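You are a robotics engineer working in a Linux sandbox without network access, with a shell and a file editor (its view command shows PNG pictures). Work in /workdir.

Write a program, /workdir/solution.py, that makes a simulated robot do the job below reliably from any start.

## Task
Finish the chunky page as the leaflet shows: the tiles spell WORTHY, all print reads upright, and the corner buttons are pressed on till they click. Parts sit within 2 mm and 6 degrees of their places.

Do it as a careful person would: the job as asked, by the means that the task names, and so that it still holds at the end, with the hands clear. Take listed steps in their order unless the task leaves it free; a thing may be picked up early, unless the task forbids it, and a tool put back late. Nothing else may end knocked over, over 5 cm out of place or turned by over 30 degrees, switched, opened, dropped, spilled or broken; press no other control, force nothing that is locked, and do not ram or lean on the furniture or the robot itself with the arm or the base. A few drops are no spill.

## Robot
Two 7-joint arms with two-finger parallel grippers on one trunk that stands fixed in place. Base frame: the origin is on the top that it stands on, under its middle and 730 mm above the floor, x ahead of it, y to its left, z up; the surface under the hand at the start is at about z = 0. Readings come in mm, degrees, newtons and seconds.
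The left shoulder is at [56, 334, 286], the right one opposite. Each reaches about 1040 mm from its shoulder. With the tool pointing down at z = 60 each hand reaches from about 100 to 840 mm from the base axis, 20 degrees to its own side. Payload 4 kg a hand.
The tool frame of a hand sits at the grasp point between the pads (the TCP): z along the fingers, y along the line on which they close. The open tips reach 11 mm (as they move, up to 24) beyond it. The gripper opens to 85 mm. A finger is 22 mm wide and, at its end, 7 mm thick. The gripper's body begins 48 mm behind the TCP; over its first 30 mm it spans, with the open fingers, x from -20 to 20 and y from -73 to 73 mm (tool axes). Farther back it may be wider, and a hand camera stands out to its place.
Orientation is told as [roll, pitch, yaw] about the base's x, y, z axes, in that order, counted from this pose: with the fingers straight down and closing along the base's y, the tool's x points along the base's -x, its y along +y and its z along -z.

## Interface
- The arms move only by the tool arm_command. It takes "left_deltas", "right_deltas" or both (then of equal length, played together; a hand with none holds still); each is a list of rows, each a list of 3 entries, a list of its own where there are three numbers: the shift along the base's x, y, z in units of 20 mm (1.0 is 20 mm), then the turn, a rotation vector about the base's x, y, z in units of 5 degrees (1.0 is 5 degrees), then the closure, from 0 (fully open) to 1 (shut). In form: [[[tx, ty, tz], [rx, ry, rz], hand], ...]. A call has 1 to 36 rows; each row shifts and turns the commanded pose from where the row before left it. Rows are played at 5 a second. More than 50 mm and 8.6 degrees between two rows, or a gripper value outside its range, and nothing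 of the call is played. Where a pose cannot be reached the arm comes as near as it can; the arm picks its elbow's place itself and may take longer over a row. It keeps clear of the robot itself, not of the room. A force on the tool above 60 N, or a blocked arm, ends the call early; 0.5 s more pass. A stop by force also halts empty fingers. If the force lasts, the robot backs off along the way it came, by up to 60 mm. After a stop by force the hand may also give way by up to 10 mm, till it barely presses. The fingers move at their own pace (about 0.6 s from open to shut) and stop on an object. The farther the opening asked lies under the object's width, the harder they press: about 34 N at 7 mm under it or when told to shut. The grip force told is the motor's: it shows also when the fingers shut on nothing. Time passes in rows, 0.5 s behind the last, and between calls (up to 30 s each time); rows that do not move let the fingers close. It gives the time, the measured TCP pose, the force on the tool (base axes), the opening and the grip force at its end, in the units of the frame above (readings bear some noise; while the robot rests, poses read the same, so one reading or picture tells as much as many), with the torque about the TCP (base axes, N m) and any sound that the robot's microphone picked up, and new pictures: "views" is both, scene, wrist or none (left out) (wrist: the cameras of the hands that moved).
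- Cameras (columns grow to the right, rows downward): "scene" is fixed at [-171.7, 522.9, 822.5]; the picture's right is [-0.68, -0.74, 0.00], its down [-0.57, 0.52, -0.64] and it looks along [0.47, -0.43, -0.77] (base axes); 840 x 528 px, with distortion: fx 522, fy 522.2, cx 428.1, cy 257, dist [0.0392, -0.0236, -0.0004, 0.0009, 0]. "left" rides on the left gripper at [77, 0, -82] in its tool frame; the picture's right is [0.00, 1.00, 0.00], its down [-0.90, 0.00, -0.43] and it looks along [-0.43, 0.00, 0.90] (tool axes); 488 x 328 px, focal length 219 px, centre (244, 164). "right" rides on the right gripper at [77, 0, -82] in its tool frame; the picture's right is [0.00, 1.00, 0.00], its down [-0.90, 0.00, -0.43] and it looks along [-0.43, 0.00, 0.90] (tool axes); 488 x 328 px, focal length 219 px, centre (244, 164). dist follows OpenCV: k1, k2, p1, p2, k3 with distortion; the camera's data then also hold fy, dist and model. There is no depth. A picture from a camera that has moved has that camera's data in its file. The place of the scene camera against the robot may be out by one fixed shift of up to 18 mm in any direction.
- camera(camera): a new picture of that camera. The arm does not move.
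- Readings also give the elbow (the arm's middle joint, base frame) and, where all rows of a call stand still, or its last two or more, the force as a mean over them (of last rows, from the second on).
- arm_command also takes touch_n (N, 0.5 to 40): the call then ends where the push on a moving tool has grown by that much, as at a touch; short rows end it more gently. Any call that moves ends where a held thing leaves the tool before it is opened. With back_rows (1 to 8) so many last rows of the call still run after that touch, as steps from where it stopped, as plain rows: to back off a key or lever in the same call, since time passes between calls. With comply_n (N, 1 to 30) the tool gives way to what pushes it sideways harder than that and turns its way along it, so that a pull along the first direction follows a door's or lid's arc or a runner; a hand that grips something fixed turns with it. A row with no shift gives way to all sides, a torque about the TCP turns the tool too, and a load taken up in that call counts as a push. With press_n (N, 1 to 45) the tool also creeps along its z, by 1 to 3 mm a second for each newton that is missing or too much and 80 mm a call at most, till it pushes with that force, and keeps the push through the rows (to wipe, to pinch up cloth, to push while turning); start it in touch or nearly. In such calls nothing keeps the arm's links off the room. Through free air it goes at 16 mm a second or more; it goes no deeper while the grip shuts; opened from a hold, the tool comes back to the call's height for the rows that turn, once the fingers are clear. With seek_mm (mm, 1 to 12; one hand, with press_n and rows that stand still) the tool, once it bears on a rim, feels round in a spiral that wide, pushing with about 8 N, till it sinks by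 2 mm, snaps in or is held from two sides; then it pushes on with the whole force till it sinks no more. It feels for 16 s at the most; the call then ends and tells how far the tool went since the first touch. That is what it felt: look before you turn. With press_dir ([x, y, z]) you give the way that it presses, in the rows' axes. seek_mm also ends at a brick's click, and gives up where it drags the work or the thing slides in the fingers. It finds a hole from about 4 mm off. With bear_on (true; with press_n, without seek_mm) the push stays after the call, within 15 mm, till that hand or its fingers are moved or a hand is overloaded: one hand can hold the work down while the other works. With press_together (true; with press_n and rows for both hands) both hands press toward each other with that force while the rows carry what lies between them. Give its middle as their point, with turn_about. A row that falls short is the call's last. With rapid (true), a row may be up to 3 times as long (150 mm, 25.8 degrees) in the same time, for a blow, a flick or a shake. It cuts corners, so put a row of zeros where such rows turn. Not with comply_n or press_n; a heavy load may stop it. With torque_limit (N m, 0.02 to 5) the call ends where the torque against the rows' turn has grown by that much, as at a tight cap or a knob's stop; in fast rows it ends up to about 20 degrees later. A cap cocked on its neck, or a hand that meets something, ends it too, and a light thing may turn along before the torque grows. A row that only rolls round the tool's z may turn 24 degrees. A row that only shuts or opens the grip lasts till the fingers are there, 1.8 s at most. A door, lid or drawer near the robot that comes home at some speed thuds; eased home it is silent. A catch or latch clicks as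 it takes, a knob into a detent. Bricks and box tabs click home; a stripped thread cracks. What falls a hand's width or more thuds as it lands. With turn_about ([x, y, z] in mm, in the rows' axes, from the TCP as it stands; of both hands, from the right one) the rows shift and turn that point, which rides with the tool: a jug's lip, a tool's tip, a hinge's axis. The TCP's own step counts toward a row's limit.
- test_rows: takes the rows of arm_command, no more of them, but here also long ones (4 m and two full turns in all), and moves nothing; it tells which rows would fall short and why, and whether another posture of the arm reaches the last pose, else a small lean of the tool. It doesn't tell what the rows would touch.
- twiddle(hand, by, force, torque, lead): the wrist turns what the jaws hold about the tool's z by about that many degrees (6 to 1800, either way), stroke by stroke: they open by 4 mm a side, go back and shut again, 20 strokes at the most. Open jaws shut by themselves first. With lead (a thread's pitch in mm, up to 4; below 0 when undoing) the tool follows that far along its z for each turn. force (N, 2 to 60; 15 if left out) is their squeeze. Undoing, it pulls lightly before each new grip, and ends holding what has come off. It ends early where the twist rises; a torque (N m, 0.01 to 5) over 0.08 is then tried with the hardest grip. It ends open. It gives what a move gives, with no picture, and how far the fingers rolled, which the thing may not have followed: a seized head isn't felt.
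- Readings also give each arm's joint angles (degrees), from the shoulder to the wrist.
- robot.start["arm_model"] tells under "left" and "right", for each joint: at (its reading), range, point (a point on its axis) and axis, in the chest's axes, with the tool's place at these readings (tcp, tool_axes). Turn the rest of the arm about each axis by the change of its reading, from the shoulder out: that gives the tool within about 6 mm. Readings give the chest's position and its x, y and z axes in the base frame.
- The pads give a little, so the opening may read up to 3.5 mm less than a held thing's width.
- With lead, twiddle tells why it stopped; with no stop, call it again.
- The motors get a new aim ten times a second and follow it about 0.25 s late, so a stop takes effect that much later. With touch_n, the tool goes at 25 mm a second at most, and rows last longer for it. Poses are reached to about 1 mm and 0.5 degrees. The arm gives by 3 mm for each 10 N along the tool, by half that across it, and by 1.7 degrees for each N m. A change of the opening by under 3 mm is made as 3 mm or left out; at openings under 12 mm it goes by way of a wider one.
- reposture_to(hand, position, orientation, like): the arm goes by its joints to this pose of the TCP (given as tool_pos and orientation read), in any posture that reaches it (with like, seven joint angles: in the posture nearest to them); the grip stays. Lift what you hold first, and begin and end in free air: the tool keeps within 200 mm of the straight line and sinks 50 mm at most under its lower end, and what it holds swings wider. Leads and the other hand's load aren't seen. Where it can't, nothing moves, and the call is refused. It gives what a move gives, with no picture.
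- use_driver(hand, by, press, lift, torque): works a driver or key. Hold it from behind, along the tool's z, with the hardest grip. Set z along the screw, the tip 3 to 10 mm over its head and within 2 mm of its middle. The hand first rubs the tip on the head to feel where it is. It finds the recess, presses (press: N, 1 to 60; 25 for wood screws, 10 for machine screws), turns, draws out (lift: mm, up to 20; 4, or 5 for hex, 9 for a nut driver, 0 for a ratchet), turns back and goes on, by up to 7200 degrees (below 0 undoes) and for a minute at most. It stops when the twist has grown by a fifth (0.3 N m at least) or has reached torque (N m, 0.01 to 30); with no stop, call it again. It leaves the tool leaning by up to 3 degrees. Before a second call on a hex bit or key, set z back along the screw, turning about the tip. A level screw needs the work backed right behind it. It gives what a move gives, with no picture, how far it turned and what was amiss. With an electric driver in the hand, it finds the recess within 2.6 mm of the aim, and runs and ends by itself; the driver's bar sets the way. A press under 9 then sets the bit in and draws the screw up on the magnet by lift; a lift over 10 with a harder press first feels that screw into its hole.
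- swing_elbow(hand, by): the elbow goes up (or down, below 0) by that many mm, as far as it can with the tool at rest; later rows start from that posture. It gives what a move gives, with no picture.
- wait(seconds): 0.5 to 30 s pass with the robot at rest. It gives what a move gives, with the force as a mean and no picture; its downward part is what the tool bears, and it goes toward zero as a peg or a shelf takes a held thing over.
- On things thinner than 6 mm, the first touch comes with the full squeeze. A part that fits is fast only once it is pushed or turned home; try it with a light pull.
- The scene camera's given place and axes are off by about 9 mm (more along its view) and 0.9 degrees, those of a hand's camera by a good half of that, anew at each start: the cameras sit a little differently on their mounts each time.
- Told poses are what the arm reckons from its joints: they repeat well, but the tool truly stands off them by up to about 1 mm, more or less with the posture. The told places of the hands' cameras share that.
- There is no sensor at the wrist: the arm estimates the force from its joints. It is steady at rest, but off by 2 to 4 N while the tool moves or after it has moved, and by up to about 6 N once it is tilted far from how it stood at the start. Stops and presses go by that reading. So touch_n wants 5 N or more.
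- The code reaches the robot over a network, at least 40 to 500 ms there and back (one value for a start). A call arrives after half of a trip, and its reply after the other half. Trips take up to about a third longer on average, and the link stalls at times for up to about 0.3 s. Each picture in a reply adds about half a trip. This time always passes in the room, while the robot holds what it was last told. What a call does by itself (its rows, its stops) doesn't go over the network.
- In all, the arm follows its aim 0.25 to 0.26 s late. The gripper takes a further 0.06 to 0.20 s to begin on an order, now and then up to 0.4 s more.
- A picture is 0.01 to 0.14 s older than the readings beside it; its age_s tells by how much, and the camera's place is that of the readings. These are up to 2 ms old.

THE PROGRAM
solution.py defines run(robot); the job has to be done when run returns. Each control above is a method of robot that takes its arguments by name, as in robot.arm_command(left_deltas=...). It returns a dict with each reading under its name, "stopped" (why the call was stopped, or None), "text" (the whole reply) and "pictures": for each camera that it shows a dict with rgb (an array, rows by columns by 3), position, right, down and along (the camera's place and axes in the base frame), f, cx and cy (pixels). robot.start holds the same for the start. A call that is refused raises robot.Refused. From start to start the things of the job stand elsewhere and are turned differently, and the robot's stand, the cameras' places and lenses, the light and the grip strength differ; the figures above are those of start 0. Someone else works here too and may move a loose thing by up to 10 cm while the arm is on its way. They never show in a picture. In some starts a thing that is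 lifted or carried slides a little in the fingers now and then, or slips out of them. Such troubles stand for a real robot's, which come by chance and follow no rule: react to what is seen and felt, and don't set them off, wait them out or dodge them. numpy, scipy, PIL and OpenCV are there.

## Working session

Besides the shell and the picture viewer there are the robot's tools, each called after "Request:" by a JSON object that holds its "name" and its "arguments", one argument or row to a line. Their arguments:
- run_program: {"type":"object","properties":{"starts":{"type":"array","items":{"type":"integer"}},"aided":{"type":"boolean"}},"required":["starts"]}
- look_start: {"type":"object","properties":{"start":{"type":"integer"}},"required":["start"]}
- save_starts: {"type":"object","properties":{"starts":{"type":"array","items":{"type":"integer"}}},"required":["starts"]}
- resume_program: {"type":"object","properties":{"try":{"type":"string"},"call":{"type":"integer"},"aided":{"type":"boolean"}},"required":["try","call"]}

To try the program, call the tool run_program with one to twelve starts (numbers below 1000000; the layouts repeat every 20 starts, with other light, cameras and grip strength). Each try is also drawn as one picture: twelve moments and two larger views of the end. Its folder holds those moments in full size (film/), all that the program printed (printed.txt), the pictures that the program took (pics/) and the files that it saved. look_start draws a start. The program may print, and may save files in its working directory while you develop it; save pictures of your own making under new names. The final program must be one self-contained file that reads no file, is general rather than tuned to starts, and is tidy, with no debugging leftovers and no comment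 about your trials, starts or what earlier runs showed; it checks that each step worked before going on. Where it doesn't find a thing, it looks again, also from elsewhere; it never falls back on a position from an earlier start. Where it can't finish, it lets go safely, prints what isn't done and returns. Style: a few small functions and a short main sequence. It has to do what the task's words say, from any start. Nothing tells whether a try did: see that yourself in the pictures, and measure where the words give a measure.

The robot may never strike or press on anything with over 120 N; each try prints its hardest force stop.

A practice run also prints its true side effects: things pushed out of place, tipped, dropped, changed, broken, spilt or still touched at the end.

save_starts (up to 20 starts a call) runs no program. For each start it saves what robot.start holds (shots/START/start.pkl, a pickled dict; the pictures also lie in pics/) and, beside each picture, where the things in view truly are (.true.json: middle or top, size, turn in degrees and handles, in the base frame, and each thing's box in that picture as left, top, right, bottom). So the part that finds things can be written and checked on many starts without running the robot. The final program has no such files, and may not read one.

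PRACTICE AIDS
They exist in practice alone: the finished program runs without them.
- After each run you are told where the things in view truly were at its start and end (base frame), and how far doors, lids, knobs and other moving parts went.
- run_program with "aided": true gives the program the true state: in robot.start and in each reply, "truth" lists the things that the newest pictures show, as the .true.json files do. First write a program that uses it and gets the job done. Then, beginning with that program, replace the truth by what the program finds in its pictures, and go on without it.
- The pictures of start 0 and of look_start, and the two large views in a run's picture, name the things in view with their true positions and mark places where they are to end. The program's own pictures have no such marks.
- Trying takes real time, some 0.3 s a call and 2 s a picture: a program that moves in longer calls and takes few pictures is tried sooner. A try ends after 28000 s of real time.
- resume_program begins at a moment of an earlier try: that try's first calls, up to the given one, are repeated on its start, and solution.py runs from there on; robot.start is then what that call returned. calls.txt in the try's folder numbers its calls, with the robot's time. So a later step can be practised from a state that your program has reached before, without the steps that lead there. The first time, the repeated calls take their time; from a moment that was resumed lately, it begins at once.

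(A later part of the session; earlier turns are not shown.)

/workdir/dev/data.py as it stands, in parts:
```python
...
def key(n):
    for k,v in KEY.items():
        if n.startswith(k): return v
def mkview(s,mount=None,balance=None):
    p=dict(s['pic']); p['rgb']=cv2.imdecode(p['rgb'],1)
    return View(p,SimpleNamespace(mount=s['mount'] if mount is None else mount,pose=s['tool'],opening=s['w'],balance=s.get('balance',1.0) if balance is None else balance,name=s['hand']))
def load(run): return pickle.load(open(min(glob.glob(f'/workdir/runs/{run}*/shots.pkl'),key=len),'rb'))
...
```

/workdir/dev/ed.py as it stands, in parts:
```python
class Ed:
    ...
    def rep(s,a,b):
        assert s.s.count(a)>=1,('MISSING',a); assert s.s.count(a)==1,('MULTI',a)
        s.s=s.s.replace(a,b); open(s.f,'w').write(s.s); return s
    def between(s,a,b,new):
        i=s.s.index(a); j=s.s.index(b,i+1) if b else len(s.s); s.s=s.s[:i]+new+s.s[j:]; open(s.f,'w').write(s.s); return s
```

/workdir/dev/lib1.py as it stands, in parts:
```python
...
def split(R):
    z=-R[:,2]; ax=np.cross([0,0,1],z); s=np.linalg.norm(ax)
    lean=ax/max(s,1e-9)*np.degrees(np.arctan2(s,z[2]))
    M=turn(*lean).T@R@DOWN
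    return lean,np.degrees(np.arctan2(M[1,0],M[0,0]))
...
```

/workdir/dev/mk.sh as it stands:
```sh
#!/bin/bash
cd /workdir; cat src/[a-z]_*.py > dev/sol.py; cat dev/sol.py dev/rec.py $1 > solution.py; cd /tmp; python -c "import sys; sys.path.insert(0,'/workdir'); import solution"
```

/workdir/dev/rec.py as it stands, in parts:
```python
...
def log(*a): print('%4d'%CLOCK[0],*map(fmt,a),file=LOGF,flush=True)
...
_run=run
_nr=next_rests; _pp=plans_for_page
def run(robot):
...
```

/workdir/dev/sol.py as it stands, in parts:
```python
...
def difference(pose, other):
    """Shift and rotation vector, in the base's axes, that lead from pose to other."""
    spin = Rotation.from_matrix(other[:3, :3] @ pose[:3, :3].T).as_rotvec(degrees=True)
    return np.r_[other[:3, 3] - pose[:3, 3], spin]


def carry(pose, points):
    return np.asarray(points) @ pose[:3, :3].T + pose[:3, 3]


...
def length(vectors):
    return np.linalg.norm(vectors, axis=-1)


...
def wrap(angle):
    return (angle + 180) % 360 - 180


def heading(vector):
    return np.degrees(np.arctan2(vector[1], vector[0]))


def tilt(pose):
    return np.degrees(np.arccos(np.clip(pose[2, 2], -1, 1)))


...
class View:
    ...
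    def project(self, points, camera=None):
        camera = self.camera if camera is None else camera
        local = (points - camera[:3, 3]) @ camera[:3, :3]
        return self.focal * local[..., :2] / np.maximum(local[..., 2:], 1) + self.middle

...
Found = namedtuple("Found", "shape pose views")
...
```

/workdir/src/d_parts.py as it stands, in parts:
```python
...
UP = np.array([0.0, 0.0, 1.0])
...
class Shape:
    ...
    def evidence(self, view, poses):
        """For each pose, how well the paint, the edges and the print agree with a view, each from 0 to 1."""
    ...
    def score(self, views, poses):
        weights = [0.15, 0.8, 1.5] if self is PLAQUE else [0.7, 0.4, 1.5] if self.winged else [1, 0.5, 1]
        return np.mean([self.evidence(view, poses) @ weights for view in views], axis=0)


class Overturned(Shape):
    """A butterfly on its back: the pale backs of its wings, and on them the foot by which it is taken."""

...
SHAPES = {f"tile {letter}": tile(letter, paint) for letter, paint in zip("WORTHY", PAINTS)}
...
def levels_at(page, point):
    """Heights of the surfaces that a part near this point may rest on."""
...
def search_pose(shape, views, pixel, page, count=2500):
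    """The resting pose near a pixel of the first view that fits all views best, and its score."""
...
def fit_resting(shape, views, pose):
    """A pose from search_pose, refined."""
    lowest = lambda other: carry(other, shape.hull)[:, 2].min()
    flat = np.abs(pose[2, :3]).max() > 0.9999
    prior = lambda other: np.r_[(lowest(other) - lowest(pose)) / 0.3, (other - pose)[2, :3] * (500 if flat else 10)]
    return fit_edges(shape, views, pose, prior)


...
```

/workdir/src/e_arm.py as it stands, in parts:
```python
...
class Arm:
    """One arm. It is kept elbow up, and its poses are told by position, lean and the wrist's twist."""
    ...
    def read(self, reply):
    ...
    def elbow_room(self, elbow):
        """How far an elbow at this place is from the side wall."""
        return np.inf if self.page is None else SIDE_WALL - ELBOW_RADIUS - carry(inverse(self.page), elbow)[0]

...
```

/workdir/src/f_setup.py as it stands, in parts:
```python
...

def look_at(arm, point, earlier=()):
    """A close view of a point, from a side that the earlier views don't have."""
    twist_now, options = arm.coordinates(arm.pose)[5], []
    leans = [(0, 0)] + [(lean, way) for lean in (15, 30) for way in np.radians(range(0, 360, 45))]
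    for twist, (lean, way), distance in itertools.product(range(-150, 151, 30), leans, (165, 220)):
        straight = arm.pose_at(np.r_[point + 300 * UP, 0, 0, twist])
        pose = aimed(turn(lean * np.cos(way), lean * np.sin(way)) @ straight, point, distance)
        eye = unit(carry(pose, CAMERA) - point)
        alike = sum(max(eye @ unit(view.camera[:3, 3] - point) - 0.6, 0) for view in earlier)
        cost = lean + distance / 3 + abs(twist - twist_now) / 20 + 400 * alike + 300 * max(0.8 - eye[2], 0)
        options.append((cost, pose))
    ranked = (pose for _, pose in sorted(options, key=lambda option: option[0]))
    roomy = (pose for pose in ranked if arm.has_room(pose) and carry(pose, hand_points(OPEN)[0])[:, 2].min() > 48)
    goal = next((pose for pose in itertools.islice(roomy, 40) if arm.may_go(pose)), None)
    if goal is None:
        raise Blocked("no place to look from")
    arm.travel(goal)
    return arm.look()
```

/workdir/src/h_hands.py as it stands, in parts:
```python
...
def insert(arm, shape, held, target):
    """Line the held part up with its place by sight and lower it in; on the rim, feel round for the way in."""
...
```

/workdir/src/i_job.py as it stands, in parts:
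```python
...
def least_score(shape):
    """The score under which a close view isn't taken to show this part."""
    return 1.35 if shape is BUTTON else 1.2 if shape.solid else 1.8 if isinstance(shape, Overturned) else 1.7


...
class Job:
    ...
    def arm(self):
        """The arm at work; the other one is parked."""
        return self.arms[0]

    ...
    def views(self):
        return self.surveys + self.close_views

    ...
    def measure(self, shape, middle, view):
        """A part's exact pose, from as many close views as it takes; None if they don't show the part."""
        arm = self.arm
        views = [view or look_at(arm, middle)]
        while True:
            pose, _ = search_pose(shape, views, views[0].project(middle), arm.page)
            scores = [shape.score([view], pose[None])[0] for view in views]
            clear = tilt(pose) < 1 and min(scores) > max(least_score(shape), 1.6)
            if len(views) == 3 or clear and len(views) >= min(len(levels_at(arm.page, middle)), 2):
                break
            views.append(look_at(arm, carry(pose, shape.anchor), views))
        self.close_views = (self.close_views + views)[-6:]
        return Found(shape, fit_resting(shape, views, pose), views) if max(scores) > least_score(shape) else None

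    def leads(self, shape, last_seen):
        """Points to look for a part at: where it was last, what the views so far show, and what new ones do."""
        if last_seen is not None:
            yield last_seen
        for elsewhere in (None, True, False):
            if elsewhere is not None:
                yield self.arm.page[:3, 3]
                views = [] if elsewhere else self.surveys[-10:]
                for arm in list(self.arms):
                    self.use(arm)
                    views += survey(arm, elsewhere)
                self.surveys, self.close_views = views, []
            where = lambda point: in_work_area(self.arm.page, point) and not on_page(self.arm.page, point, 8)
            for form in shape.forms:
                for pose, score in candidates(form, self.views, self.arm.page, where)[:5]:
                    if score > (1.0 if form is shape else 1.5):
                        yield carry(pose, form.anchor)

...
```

View /workdir/dev/a.png

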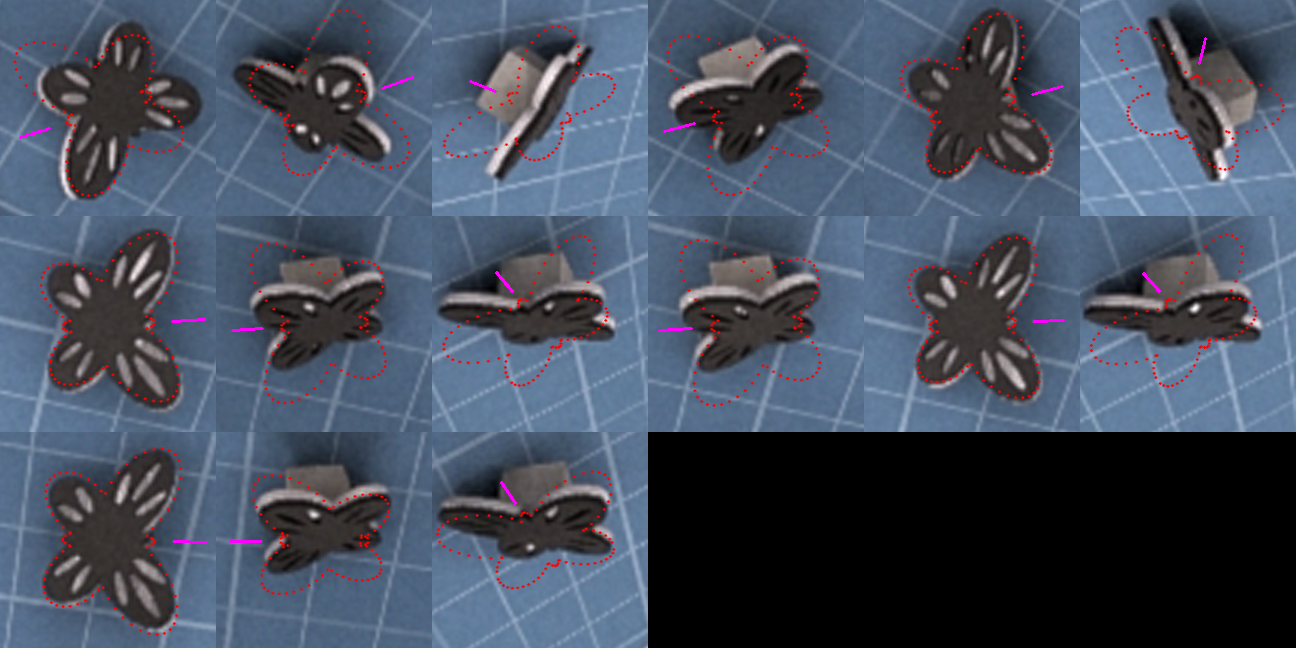

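```bash
cd /workdir/dev; cat > /tmp/e5.py <<'EOF'
import sys,re; sys.path.insert(0,'/workdir/dev')
from ed import Ed
Ed('d_parts.py').rep('''        return np.mean([self.evidence(view, poses) @ weights for view in views], axis=0)
''','''        return np.mean([self.evidence(view, poses) @ weights for view in views], axis=0)

    def match(self, view, pose):
        return self.score([view], pose[None])[0]
''')
for f in('h_hands.py','i_job.py'):
    e=Ed(f); s=re.sub(r'shape\.score\(\[view\], (\w+)\[None\]\)\[0\]',r'shape.match(view, \1)',e.s); open(e.f,'w').write(s)
e=Ed('i_job.py')
e.between("        arm = self.arm\n        views = [view or look_at","    def leads(",'''        arm, views, useful = self.arm, [], []
        search = lambda seen: search_pose(shape, seen, seen[0].project(middle), arm.page)[0]
        view = view or look_at(arm, middle)
        while True:
            views.append(view)
            if shape.solid or shape.match(view, search([view])) > least_score(shape):
                useful.append(view)
            pose = search(useful or views)
            scores = [shape.match(view, pose) for view in useful] or [0]
            clear = tilt(pose) < 1 and min(scores) > max(least_score(shape), 1.6)
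            if len(views) == 3 or clear and len(useful) >= min(len(levels_at(arm.page, middle)), 2):
                break
            view = look_at(arm, carry(pose, shape.anchor), views, pose[:3, 2] if useful and not shape.solid else UP)
        self.close_views = (self.close_views + views)[-6:]
        return Found(shape, fit_resting(shape, useful, pose), useful) if max(scores) > least_score(shape) else None

''')
Ed('f_setup.py').rep('''def look_at(arm, point, earlier=()):
    """A close view of a point, from a side that the earlier views don't have."""''','''def look_at(arm, point, earlier=(), facing=UP):
    """A close view of a point that faces this way, from a side that the earlier views don't have."""''').rep("300 * max(0.8 - eye[2], 0)","300 * max(0.8 - eye @ facing, 0)")
EOF
python /tmp/e5.py; ./mk.sh; cat > /tmp/t51.py <<'EOF'
import sys,time,re; sys.path.insert(0,'/workdir/dev')
from data import *
for d in sorted(glob.glob('/workdir/runs/0*/log.txt')):
    r=d.split('/')[-2]
    if r[:3] not in('017','018','019','020','021'): continue
    D=None
    for l in open(d):
        m=re.search(r'inspect (\w+ butterfly|plaque) .* shot (\d+) \(\[(.*?)\], \'\', \[(.*?)\]',l)
        if not m or m[4].count(',')<1: continue
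        D=D or load(r); n=m[4].count(',')+1; N=int(m[2]); sh=SHAPES[m[1]]
        S=D['shots'][N-n+1:N+1]; vs=[mkview(s) for s in S]; page=S[0]['page']
        T=[t for s in S for t in s['truth'] if key(t['name'])==m[1].split()[0]]
        if not T: continue
        t=T[-1]; c=np.array(t['centre'],float); search=lambda seen:search_pose(sh,seen,seen[0].project(c),page)[0]
        use=[v for v in vs if sh.match(v,search([v]))>1.7]; out=[]
        for V in(vs,use):
            if not V: out.append('none'); continue
            p=fit_resting(sh,V,search(V)); out.append('%4.1f mm tilt %+3d yaw %+4d'%(length(carry(p,[0,0,sh.height/2])-c),tilt(p)-t['tilt'],wrap(heading(p[:,0])-t['yaw'])))
        print(r,m[1][:6],'tilt',t['tilt'],len(vs),len(use),'| old',out[0],'| new',out[1],flush=True)
EOF
OMP_NUM_THREADS=1 timeout 570 python /tmp/t51.py
```

```text
017_start20 small  tilt 0 2 2 | old  0.6 mm tilt  +0 yaw   +0 | new  0.6 mm tilt  +0 yaw   +0
017_start20 gold b tilt 40 3 2 | old  1.4 mm tilt  -1 yaw   +0 | new  1.4 mm tilt  +0 yaw   +0
017_start22 small  tilt 0 2 2 | old  1.4 mm tilt  +0 yaw   +0 | new  1.4 mm tilt  +0 yaw   +0
017_start23 plaque tilt 10 3 2 | old  0.9 mm tilt  +0 yaw   +0 | new  0.9 mm tilt  +0 yaw   +0
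017_start23 gold b tilt 47 3 2 | old  0.9 mm tilt  -1 yaw   +0 | new  0.9 mm tilt  +0 yaw   +0
017_start31 plaque tilt 13 3 3 | old  0.7 mm tilt  +0 yaw   +0 | new  0.7 mm tilt  +0 yaw   +0
017_start31 gold b tilt 0 2 2 | old  0.9 mm tilt  +0 yaw   +0 | new  0.9 mm tilt  +0 yaw   +0
017_start32 plaque tilt 11 3 3 | old  0.5 mm tilt  +0 yaw   +0 | new  0.5 mm tilt  +0 yaw   +0
018_start25 gold b tilt 0 2 2 | old  0.9 mm tilt  +0 yaw   +0 | new  0.9 mm tilt  +0 yaw   +0
018_start33 plaque tilt 0 2 2 | old  1.2 mm tilt  +0 yaw   +0 | new  1.2 mm tilt  +0 yaw   +0
018_start40 small  tilt 0 2 2 | old  1.0 mm tilt  +0 yaw   +0 | new  1.0 mm tilt  +0 yaw   +0
018_start40 gold b tilt 40 3 2 | old  0.6 mm tilt  -1 yaw   +0 | new  0.6 mm tilt  +0 yaw   +0
018_start47 plaque tilt 0 2 2 | old  1.1 mm tilt  +0 yaw   +0 | new  1.1 mm tilt  +0 yaw   +0
018_start47 gold b tilt 0 2 2 | old  2.1 mm tilt  +0 yaw   +0 | new  2.1 mm tilt  +0 yaw   +0
019_start29 plaque tilt 0 2 2 | old  0.7 mm tilt  +0 yaw   +0 | new  0.7 mm tilt  +0 yaw   +0
019_start29 small  tilt 0 2 2 | old  0.5 mm tilt  +0 yaw   +0 | new  0.5 mm tilt  +0 yaw   +0
019_start35 gold b tilt 0 2 2 | old  1.2 mm tilt  +0 yaw   +0 | new  1.2 mm tilt  +0 yaw   +0
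019_start39 gold b tilt 0 2 2 | old  1.3 mm tilt  +0 yaw   +0 | new  1.3 mm tilt  +0 yaw   +0
019_start46 plaque tilt 0 2 2 | old  0.6 mm tilt  +0 yaw   +0 | new  0.6 mm tilt  +0 yaw   +0
019_start46 small  tilt 0 2 2 | old  0.9 mm tilt  +0 yaw   +0 | new  0.9 mm tilt  +0 yaw   +0
019_start46 gold b tilt 0 2 2 | old  1.5 mm tilt  +0 yaw   +0 | new  1.5 mm tilt  +0 yaw   +0
020_start37 gold b tilt 52 3 1 | old  6.4 mm tilt -51 yaw   -3 | new  6.4 mm tilt -51 yaw   -3
020_start37 gold b tilt 52 3 2 | old  9.4 mm tilt -51 yaw   +2 | new  1.2 mm tilt  +0 yaw   -2
020_start37 small  tilt 43 3 2 | old  3.1 mm tilt  -7 yaw  -12 | new  1.1 mm tilt  +1 yaw   -1
020_start37 small  tilt 43 3 2 | old  0.7 mm tilt  +1 yaw   -1 | new  0.7 mm tilt  +1 yaw   -1
020_start58 gold b tilt 47 3 2 | old  0.8 mm tilt  -1 yaw   +0 | new  0.8 mm tilt  +0 yaw   +0
020_start58 gold b tilt 47 3 2 | old  0.8 mm tilt  -1 yaw   +0 | new  0.7 mm tilt  +0 yaw   +0
020_start67 plaque tilt 0 2 2 | old  1.0 mm tilt  +0 yaw   +1 | new  1.0 mm tilt  +0 yaw   +1
020_start67 gold b tilt 0 2 2 | old  0.7 mm tilt  +0 yaw   +0 | new  0.7 mm tilt  +0 yaw   +0
020_start69 plaque tilt 0 2 2 | old  1.0 mm tilt  +0 yaw   +0 | new  1.0 mm tilt  +0 yaw   +0
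020_start69 small  tilt 0 2 2 | old  2.1 mm tilt  +0 yaw   +1 | new  2.1 mm tilt  +0 yaw   +1
021_start1 small  tilt 43 3 1 | old  1.2 mm tilt  -5 yaw   -2 | new  1.2 mm tilt  +2 yaw   +0
021_start19 small  tilt 43 3 1 | old  4.6 mm tilt -42 yaw   -1 | new  0.9 mm tilt  +2 yaw   +0
021_start19 small  tilt 43 3 1 | old  4.1 mm tilt -42 yaw   +1 | new  0.7 mm tilt  +2 yaw   +0
021_start19 small  tilt 43 3 1 | old  4.0 mm tilt -42 yaw   +0 | new  0.7 mm tilt  +2 yaw   +0
021_start19 small  tilt 43 3 1 | old  2.3 mm tilt -19 yaw   +0 | new  0.9 mm tilt  +2 yaw   +0
021_start19 small  tilt 43 3 1 | old  1.9 mm tilt -17 yaw   +0 | new  0.9 mm tilt  +2 yaw   +0
021_start19 small  tilt 43 3 2 | old  0.3 mm tilt  +0 yaw   +0 | new  0.3 mm tilt  +0 yaw   +0
021_start19 gold b tilt 0 2 2 | old  1.2 mm tilt  +0 yaw   +0 | new  1.2 mm tilt  +0 yaw   +0
021_start19 gold b tilt 40 3 2 | old  1.0 mm tilt  -1 yaw   +0 | new  1.1 mm tilt  +0 yaw   +0
021_start26 small  tilt 0 3 3 | old  1.2 mm tilt  +0 yaw   +0 | new  1.2 mm tilt  +0 yaw   +0
021_start26 small  tilt 0 2 2 | old  0.9 mm tilt  +0 yaw   +0 | new  0.9 mm tilt  +0 yaw   +0
021_start26 gold b tilt 0 2 2 | old  1.5 mm tilt  +0 yaw   +0 | new  1.5 mm tilt  +0 yaw   +0
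021_start26 gold b tilt 40 3 2 | old  1.3 mm tilt  -1 yaw   +0 | new  1.3 mm tilt  -4 yaw   +0
021_start26 plaque tilt 0 2 2 | old  1.1 mm tilt  +0 yaw   +0 | new  1.1 mm tilt  +0 yaw   +0
021_start49 small  tilt 43 3 1 | old  0.6 mm tilt  +0 yaw   +0 | new  0.8 mm tilt  +3 yaw   -1
021_start49 gold b tilt 40 3 2 | old  0.6 mm tilt  -1 yaw   +0 | new  0.6 mm tilt  -1 yaw   +0
021_start49 plaque tilt 0 2 2 | old  1.1 mm tilt  +0 yaw   +0 | new  1.1 mm tilt  +0 yaw   +0
```

```bash
cd /workdir; python - <<'EOF'
s=open('dev/rec.py').read()
s=s.replace("_nr=next_rests","""_re=Arm.raise_elbow
def raise_elbow(arm,pose):
    a=arm.elbow_room(arm.elbow)
    try: _re(arm,pose)
    finally: log('   raise elbow',a,arm.elbow_room(arm.elbow),difference(arm.pose,pose))
Arm.raise_elbow=raise_elbow
_nr=next_rests""")
open('dev/rec.py','w').write(s)
EOF
dev/mk.sh dev/topple2.py
```

```text
(no output)
```

Request:
{"name": "run_program", "arguments": {
  "starts": [26,1,35,34],
  "aided": true
}}

```text
start 26: the program ran to its end; ended at 1423 s after 788 calls; force stops 0; side effects: none; picture: runs/022_start26/film.png
truly, at the start (base frame, mm): pink letter tile middle [286.0, 401.0, 15.0], turned -95.0 degrees; orange letter tile middle [480.0, 255.0, 15.0], turned 25.0 degrees; yellow letter tile middle [396.0, 572.0, 15.0], turned 144.0 degrees; green letter tile middle [196.0, 376.0, 15.0], turned 38.0 degrees; teal letter tile middle [104.0, 506.0, 7.0], turned 56.0 degrees; blue letter tile middle [389.0, 522.0, 15.0], turned 178.0 degrees; verse plaque middle [500.0, 489.0, 15.0], turned -150.0 degrees; large chunky butterfly middle [471.0, -28.0, 16.0], turned -50.0 degrees; small chunky butterfly middle [502.0, -152.0, 16.0], turned 40.0 degrees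; gold chunky butterfly middle [479.0, -217.0, 16.0], turned -179.0 degrees; corner button middle [466.0, 77.0, 13.0], turned -101.0 degrees; corner button middle [332.0, -167.0, 13.0], turned 179.0 degrees; corner button middle [262.0, -195.0, 13.0], turned -46.0 degrees; corner button middle [262.0, 64.0, 13.0], turned 43.0 degrees; chunky page middle [335.0, 180.0, 14.0], turned -90.0 degrees; blue project board middle [355.0, 180.0, 8.0], turned -90.0 degrees
truly, at the end (base frame, mm): pink letter tile middle [286.0, 401.0, 15.0], turned -95.0 degrees; orange letter tile middle [449.0, 309.0, 15.0], turned 22.0 degrees; yellow letter tile middle [396.0, 572.0, 15.0], turned 144.0 degrees; green letter tile middle [196.0, 376.0, 15.0], turned 38.0 degrees; teal letter tile middle [104.0, 506.0, 7.0], turned 56.0 degrees; blue letter tile middle [389.0, 522.0, 15.0], turned 178.0 degrees; verse plaque middle [412.0, 364.0, 15.0], turned -56.0 degrees; large chunky butterfly middle [348.0, 219.0, 18.0], turned -70.0 degrees; small chunky butterfly middle [290.0, 216.0, 18.0], turned -109.0 degrees; gold chunky butterfly middle [259.0, 168.0, 18.0], turned -80.0 degrees; corner button middle [466.0, 77.0, 13.0], turned -101.0 degrees; corner button middle [332.0, -167.0, 13.0], turned 179.0 degrees; corner button middle [262.0, -195.0, 13.0], turned -46.0 degrees; corner button middle [262.0, 64.0, 13.0], turned 43.0 degrees; shut green tin middle [357.0, 675.0, 11.0], turned -85.0 degrees; blue ribbon reel middle [345.0, -315.0, 9.0], turned -90.0 degrees

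start 1: the program ran to its end; ended at 1031 s after 522 calls; force stops 0; side effects: none; picture: runs/022_start1/film.png
truly, at the start (base frame, mm): pink letter tile middle [241.0, 475.0, 15.0], turned -118.0 degrees; orange letter tile middle [449.0, 222.0, 15.0], turned 135.0 degrees; yellow letter tile middle [385.0, 392.0, 15.0], turned 104.0 degrees; green letter tile middle [281.0, 275.0, 15.0], turned 152.0 degrees; teal letter tile middle [225.0, 302.0, 15.0], turned -117.0 degrees; blue letter tile middle [381.0, 351.0, 15.0], turned 110.0 degrees; verse plaque middle [440.0, 407.0, 15.0], turned -4.0 degrees; large chunky butterfly middle [457.0, -71.0, 16.0], turned 95.0 degrees; small chunky butterfly middle [379.0, -192.0, 16.0], turned 88.0 degrees; gold chunky butterfly middle [476.0, -175.0, 16.0], turned 136.0 degrees; corner button middle [355.0, -95.0, 13.0], turned -56.0 degrees; corner button middle [332.0, -246.0, 13.0], turned 97.0 degrees; corner button middle [240.0, -228.0, 13.0], turned -38.0 degrees; corner button middle [181.0, -129.0, 5.0], turned -56.0 degrees; chunky page middle [335.0, 80.0, 14.0], turned -90.0 degrees; blue project board middle [355.0, 80.0, 8.0], turned -90.0 degrees
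truly, at the end (base frame, mm): pink letter tile middle [241.0, 475.0, 15.0], turned -118.0 degrees; orange letter tile middle [449.0, 222.0, 15.0], turned 135.0 degrees; yellow letter tile middle [385.0, 392.0, 15.0], turned 104.0 degrees; green letter tile middle [281.0, 275.0, 15.0], turned 152.0 degrees; teal letter tile middle [225.0, 302.0, 15.0], turned -117.0 degrees; blue letter tile middle [381.0, 351.0, 15.0], turned 110.0 degrees; verse plaque middle [323.0, 56.0, 17.0], turned -94.0 degrees; large chunky butterfly middle [347.0, 119.0, 18.0], turned -70.0 degrees; small chunky butterfly middle [289.0, 117.0, 18.0], turned -110.0 degrees; gold chunky butterfly middle [258.0, 68.0, 18.0], turned -80.0 degrees; corner button middle [355.0, -95.0, 13.0], turned -56.0 degrees; corner button middle [332.0, -246.0, 13.0], turned 97.0 degrees; corner button middle [240.0, -228.0, 13.0], turned -38.0 degrees; corner button middle [181.0, -129.0, 5.0], turned -56.0 degrees; blue ribbon reel middle [345.0, -415.0, 9.0], turned -90.0 degrees; shut green tin middle [357.0, 575.0, 11.0], turned -85.0 degrees

start 35: the program ran to its end; ended at 1362 s after 756 calls; force stops 0; side effects: none; picture: runs/022_start35/film.png
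truly, at the start (base frame, mm): pink letter tile middle [190.0, 452.0, 15.0], turned -15.0 degrees; orange letter tile middle [392.0, 342.0, 15.0], turned 60.0 degrees; yellow letter tile middle [415.0, 488.0, 15.0], turned -121.0 degrees; green letter tile middle [132.0, 588.0, 7.0], turned 71.0 degrees; teal letter tile middle [187.0, 552.0, 15.0], turned -166.0 degrees; blue letter tile middle [303.0, 482.0, 15.0], turned -96.0 degrees; verse plaque middle [395.0, 420.0, 15.0], turned -90.0 degrees; large chunky butterfly middle [437.0, 140.0, 16.0], turned 55.0 degrees; small chunky butterfly middle [280.0, -159.0, 16.0], turned 42.0 degrees; gold chunky butterfly middle [450.0, -167.0, 16.0], turned -94.0 degrees; corner button middle [430.0, 10.0, 13.0], turned -105.0 degrees; corner button middle [408.0, -131.0, 13.0], turned -16.0 degrees; corner button middle [250.0, -76.0, 13.0], turned -147.0 degrees; corner button middle [159.0, -3.0, 13.0], turned -87.0 degrees; shut green tin middle [307.0, 675.0, 11.0], turned -85.0 degrees; page leaflet middle [579.0, 203.0, 133.0], turned -91.0 degrees
truly, at the end (base frame, mm): pink letter tile middle [190.0, 452.0, 15.0], turned -15.0 degrees; orange letter tile middle [392.0, 342.0, 15.0], turned 60.0 degrees; yellow letter tile middle [415.0, 488.0, 15.0], turned -121.0 degrees; green letter tile middle [132.0, 588.0, 7.0], turned 71.0 degrees; teal letter tile middle [187.0, 552.0, 15.0], turned -166.0 degrees; blue letter tile middle [303.0, 482.0, 15.0], turned -96.0 degrees; verse plaque middle [323.0, -38.0, 15.0], turned 84.0 degrees; large chunky butterfly middle [298.0, 219.0, 18.0], turned -70.0 degrees; small chunky butterfly middle [239.0, 216.0, 18.0], turned -111.0 degrees; gold chunky butterfly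 middle [209.0, 168.0, 18.0], turned -80.0 degrees; corner button middle [430.0, 10.0, 13.0], turned -105.0 degrees; corner button middle [408.0, -131.0, 13.0], turned -16.0 degrees; corner button middle [250.0, -76.0, 13.0], turned -147.0 degrees; corner button middle [159.0, -3.0, 13.0], turned -87.0 degrees; shut green tin middle [307.0, 675.0, 11.0], turned -85.0 degrees; blue ribbon reel middle [295.0, -315.0, 9.0], turned -90.0 degrees

start 34: the program ran to its end; ended at 1497 s after 723 calls; force stops 0; side effects: none; picture: runs/022_start34/film.png
truly, at the start (base frame, mm): pink letter tile middle [282.0, 404.0, 15.0], turned -104.0 degrees; orange letter tile middle [370.0, 261.0, 15.0], turned 96.0 degrees; yellow letter tile middle [381.0, 390.0, 15.0], turned 105.0 degrees; green letter tile middle [181.0, 71.0, 10.0], turned 152.0 degrees; teal letter tile middle [199.0, 491.0, 15.0], turned -157.0 degrees; blue letter tile middle [358.0, 496.0, 15.0], turned -66.0 degrees; verse plaque middle [473.0, 387.0, 15.0], turned -70.0 degrees; large chunky butterfly middle [366.0, -84.0, 16.0], turned 101.0 degrees; small chunky butterfly middle [332.0, -165.0, 16.0], turned 141.0 degrees; gold chunky butterfly middle [371.0, -236.0, 16.0], turned -42.0 degrees; corner button middle [335.0, -25.0, 13.0], turned -74.0 degrees; corner button middle [524.0, -200.0, 5.0], turned -110.0 degrees; corner button middle [181.0, -5.0, 5.0], turned -47.0 degrees; corner button middle [184.0, -93.0, 5.0], turned -89.0 degrees; chunky page middle [335.0, 130.0, 14.0], turned -90.0 degrees; blue project board middle [355.0, 130.0, 8.0], turned -90.0 degrees
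truly, at the end (base frame, mm): pink letter tile middle [282.0, 404.0, 15.0], turned -104.0 degrees; orange letter tile middle [370.0, 261.0, 15.0], turned 96.0 degrees; yellow letter tile middle [381.0, 390.0, 15.0], turned 106.0 degrees; green letter tile middle [181.0, 71.0, 10.0], turned 152.0 degrees; teal letter tile middle [199.0, 491.0, 15.0], turned -157.0 degrees; blue letter tile middle [358.0, 496.0, 15.0], turned -66.0 degrees; verse plaque middle [293.0, 315.0, 15.0], turned 83.0 degrees; large chunky butterfly middle [348.0, 168.0, 18.0], turned -70.0 degrees; small chunky butterfly middle [290.0, 166.0, 18.0], turned -110.0 degrees; gold chunky butterfly middle [259.0, 118.0, 18.0], turned -80.0 degrees; corner button middle [335.0, -25.0, 13.0], turned -74.0 degrees; corner button middle [524.0, -200.0, 5.0], turned -110.0 degrees; corner button middle [181.0, -5.0, 5.0], turned -47.0 degrees; corner button middle [184.0, -93.0, 5.0], turned -89.0 degrees; shut green tin middle [357.0, 625.0, 11.0], turned -85.0 degrees; blue ribbon reel middle [345.0, -365.0, 9.0], turned -90.0 degrees
```

```bash
cd /workdir; for s in 26 1 35 34; do echo "### $s"; cut -c1-190 runs/022_start$s/log.txt | grep "TOPPLED\|fail\|BLOCKED\|==\|ELBOW\|raise\|leant\|refused\|minroom\|Trace" | sed "s/'size.*'yaw'/yaw/; s/'foot.*//" | head -45; done
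```

```text
### 26
  87    ELBOW ROOM 33.53 arm_command
  88    ELBOW ROOM 29.54 reposture_to
  88    raise elbow 33.53 29.54 [-0.10 -0.36 -0.20 -0.22 0.05 0.16]
 199    raise elbow 46.53 123.58 [0.68 -0.01 0.14 0.03 0.24 -0.27]
 204    raise elbow 40.13 71.12 [-0.20 0.29 -0.28 0.08 -0.10 -0.26]
 208    raise elbow 33.05 57.45 [-0.32 -0.20 0.65 0.28 -0.07 -0.06]
 213    ELBOW ROOM 26.34 arm_command
 214    ELBOW ROOM 23.25 arm_command
 219 TOPPLED {'name': 'large chunky butterfly', 'centre': [373.0, -11.0, 16.0], yaw: 91.0, 'tilt': 180, 
 253    raise elbow 61.65 126.39 [-0.35 0.06 0.02 0.04 -0.01 -0.19]
 293 == large butterfly True real 306 cpu 21
 332    raise elbow 60.57 77.57 [0.02 -0.16 0.19 0.15 -0.12 -0.23]
 346    raise elbow 81.46 77.77 [-0.50 -0.20 -0.17 -0.07 0.02 -0.18]
 366    raise elbow 59.62 127.35 [-0.36 -0.23 -0.10 0.23 0.10 0.05]
 371    ! reposture_to call 200 stopped (right hand): the arm was blocked (upper arm on something outside) ['the right upper arm leant on something, up to 26 N']
 371    ELBOW ROOM -4.57 reposture_to
 371   BLOCKED stopped (right hand): the arm was blocked (upper arm on something outside); the commanded pose is now the measured one in ['raise_elbow', 'raise_elbow', 'reposture'] shot 26
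 371    raise elbow 33.44 -4.57 [2.45 -1.16 2.53 1.73 0.23 -0.32]
 371 fail small Blocked('stopped (right hand): the arm was blocked (upper arm on something outside); the commanded pose is now the measured one')
 374    ! arm_command call 201  ['the right upper arm leant on something, up to 12 N']
 430    raise elbow 30.54 28.75 [0.30 -0.11 -0.40 -0.15 -0.24 -0.09]
 770 == small butterfly True real 802 cpu 94
 852 TOPPLED {'name': 'gold chunky butterfly', 'centre': [350.0, -43.0, 18.0], yaw: 168.0, 'tilt': 47, 
 867   BLOCKED the part is no longer where it was seen in ['finish', 'advance', 'pick'] shot 69
 909    raise elbow 77.40 104.51 [0.16 0.12 0.12 0.03 -0.16 -0.10]
 980 == gold butterfly True real 1049 cpu 113
1064 TOPPLED {'name': 'verse plaque', 'centre': [412.0, 364.0, 15.0], yaw: -56.0, 'tilt': 180, 
1350    raise elbow 34.08 31.21 [0.50 -0.20 -0.10 -0.15 -0.24 -0.13]
1420 == plaque False real 1479 cpu 164
1423 calls 788 minroom -4.57 rss 465
### 1
 222 TOPPLED {'name': 'large chunky butterfly', 'centre': [267.0, -35.0, 16.0], yaw: 125.0, 'tilt': 180, 
 294 == large butterfly True real 305 cpu 22
 314    raise elbow 57.19 113.99 [-0.06 0.25 -0.07 0.23 -0.19 0.01]
 330   BLOCKED stopped (right hand): the held thing left the tool; the commanded pose is now the measured one in ['_run', 'travel', 'reposture'] shot 25
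 330 fail small Blocked('stopped (right hand): the held thing left the tool; the commanded pose is now the measured one')
 482 == small butterfly True real 472 cpu 52
 529   BLOCKED the pose is out of reach in ['_run', 'travel', 'move'] shot 39
 529 fail gold Blocked('the pose is out of reach')
 677 == gold butterfly True real 688 cpu 77
 709   BLOCKED stopped in row 1 (left hand): the held thing left the tool; the commanded pose is now the measured one in ['_run', 'travel', 'move'] shot 51
 709 fail verse Blocked('stopped in row 1 (left hand): the held thing left the tool; the commanded pose is now the measured one')
 975   BLOCKED stopped in row 3 (left hand): the held thing left the tool; the commanded pose is now the measured one in ['advance', 'pick', 'move'] shot 78
1014 == plaque True real 1021 cpu 117
1030 calls 522 minroom 57.19 rss 443
### 35
  74    ELBOW ROOM 34.70 arm_command
  90    ELBOW ROOM 30.29 reposture_to
  90    raise elbow 33.50 30.29 [-0.10 -0.04 -0.30 0.27 0.16 0.11]
 213   BLOCKED the pose is out of reach in ['_run', 'travel', 'move'] shot 15
 213 fail large Blocked('the pose is out of reach')
 306 == large butterfly True real 320 cpu 31
 367 TOPPLED {'name': 'small chunky butterfly', 'centre': [275.0, -40.0, 17.0], yaw: 156.0, 'tilt': 51, 
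 500 == small butterfly True real 501 cpu 53
 570 TOPPLED {'name': 'gold chunky butterfly', 'centre': [324.0, -20.0, 16.0], yaw: -35.0, 'tilt': 180, 
 598   BLOCKED the fingers didn't close on the part in ['pick', 'close_on', 'close_on'] shot 43
 632    ! refused reposture_to it found no way there; nothing moved
 632   BLOCKED it found no way there; nothing moved in ['raise_elbow', 'reposture', 'call'] shot 46
 632    raise elbow 48.84 48.84 [-0.91 -0.07 -0.21 5.50 3.72 -4.19]
 899 == gold butterfly True real 995 cpu 93
 954    ! arm_command call 497 stopped in row 11 (left hand): the arm was blocked (upper arm on something outside) ['the left upper arm leant on something, up to 71 N']
 955    ! arm_command call 498  ['the left upper arm leant on something, up to 12 N']
 956    ! arm_command call 499  ['the left upper arm leant on something, up to 7 N']
 964 TOPPLED {'name': 'verse plaque', 'centre': [323.0, -38.0, 15.0], yaw: 84.0, 'tilt': 180, 
1284    raise elbow 34.24 30.25 [0.10 -0.39 0.30 -0.02 0.10 -0.08]
1350    raise elbow 35.04 30.15 [0.00 0.41 0.30 -0.02 0.10 -0.08]
1359 == plaque False real 1456 cpu 145
1362 calls 756 minroom 30.29 rss 440
### 34
 240 TOPPLED {'name': 'large chunky butterfly', 'centre': [391.0, 17.0, 16.0], yaw: 124.0, 'tilt': 180, 
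 287    raise elbow 42.15 117.87 [0.34 -0.04 -0.26 0.18 0.33 -0.21]
 291    ! arm_command call 126 stopped in row 5 (right hand): the arm was blocked (upper arm on something outside) ['the right upper arm leant on something, up to 52 N']
 291    ELBOW ROOM -10.00 arm_command
 291   BLOCKED stopped in row 5 (right hand): the arm was blocked (upper arm on something outside); the commanded pose is now the measured one in ['set_down', 'travel', 'move'] shot 19
 292    ELBOW ROOM -16.00 arm_command
 449 == large butterfly True real 428 cpu 31
 495    ! refused reposture_to it found no way there; nothing moved
 495   BLOCKED it found no way there; nothing moved in ['raise_elbow', 'reposture', 'call'] shot 29
 495    raise elbow 67.35 67.35 [0.50 -1.23 -0.05 4.50 3.44 -4.58]
 495 fail small Blocked('it found no way there; nothing moved')
 699 == small butterfly True real 698 cpu 70
 750 TOPPLED {'name': 'gold chunky butterfly', 'centre': [325.0, -55.0, 16.0], yaw: 124.0, 'tilt': 180, 
 781   BLOCKED the pose is out of reach in ['set_down', 'travel', 'move'] shot 50
 877 == gold butterfly True real 917 cpu 90
 940 TOPPLED {'name': 'verse plaque', 'centre': [293.0, 315.0, 15.0], yaw: 83.0, 'tilt': 180, 
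1492 == plaque False real 1505 cpu 152
1497 calls 723 minroom -16.00 rss 442
```

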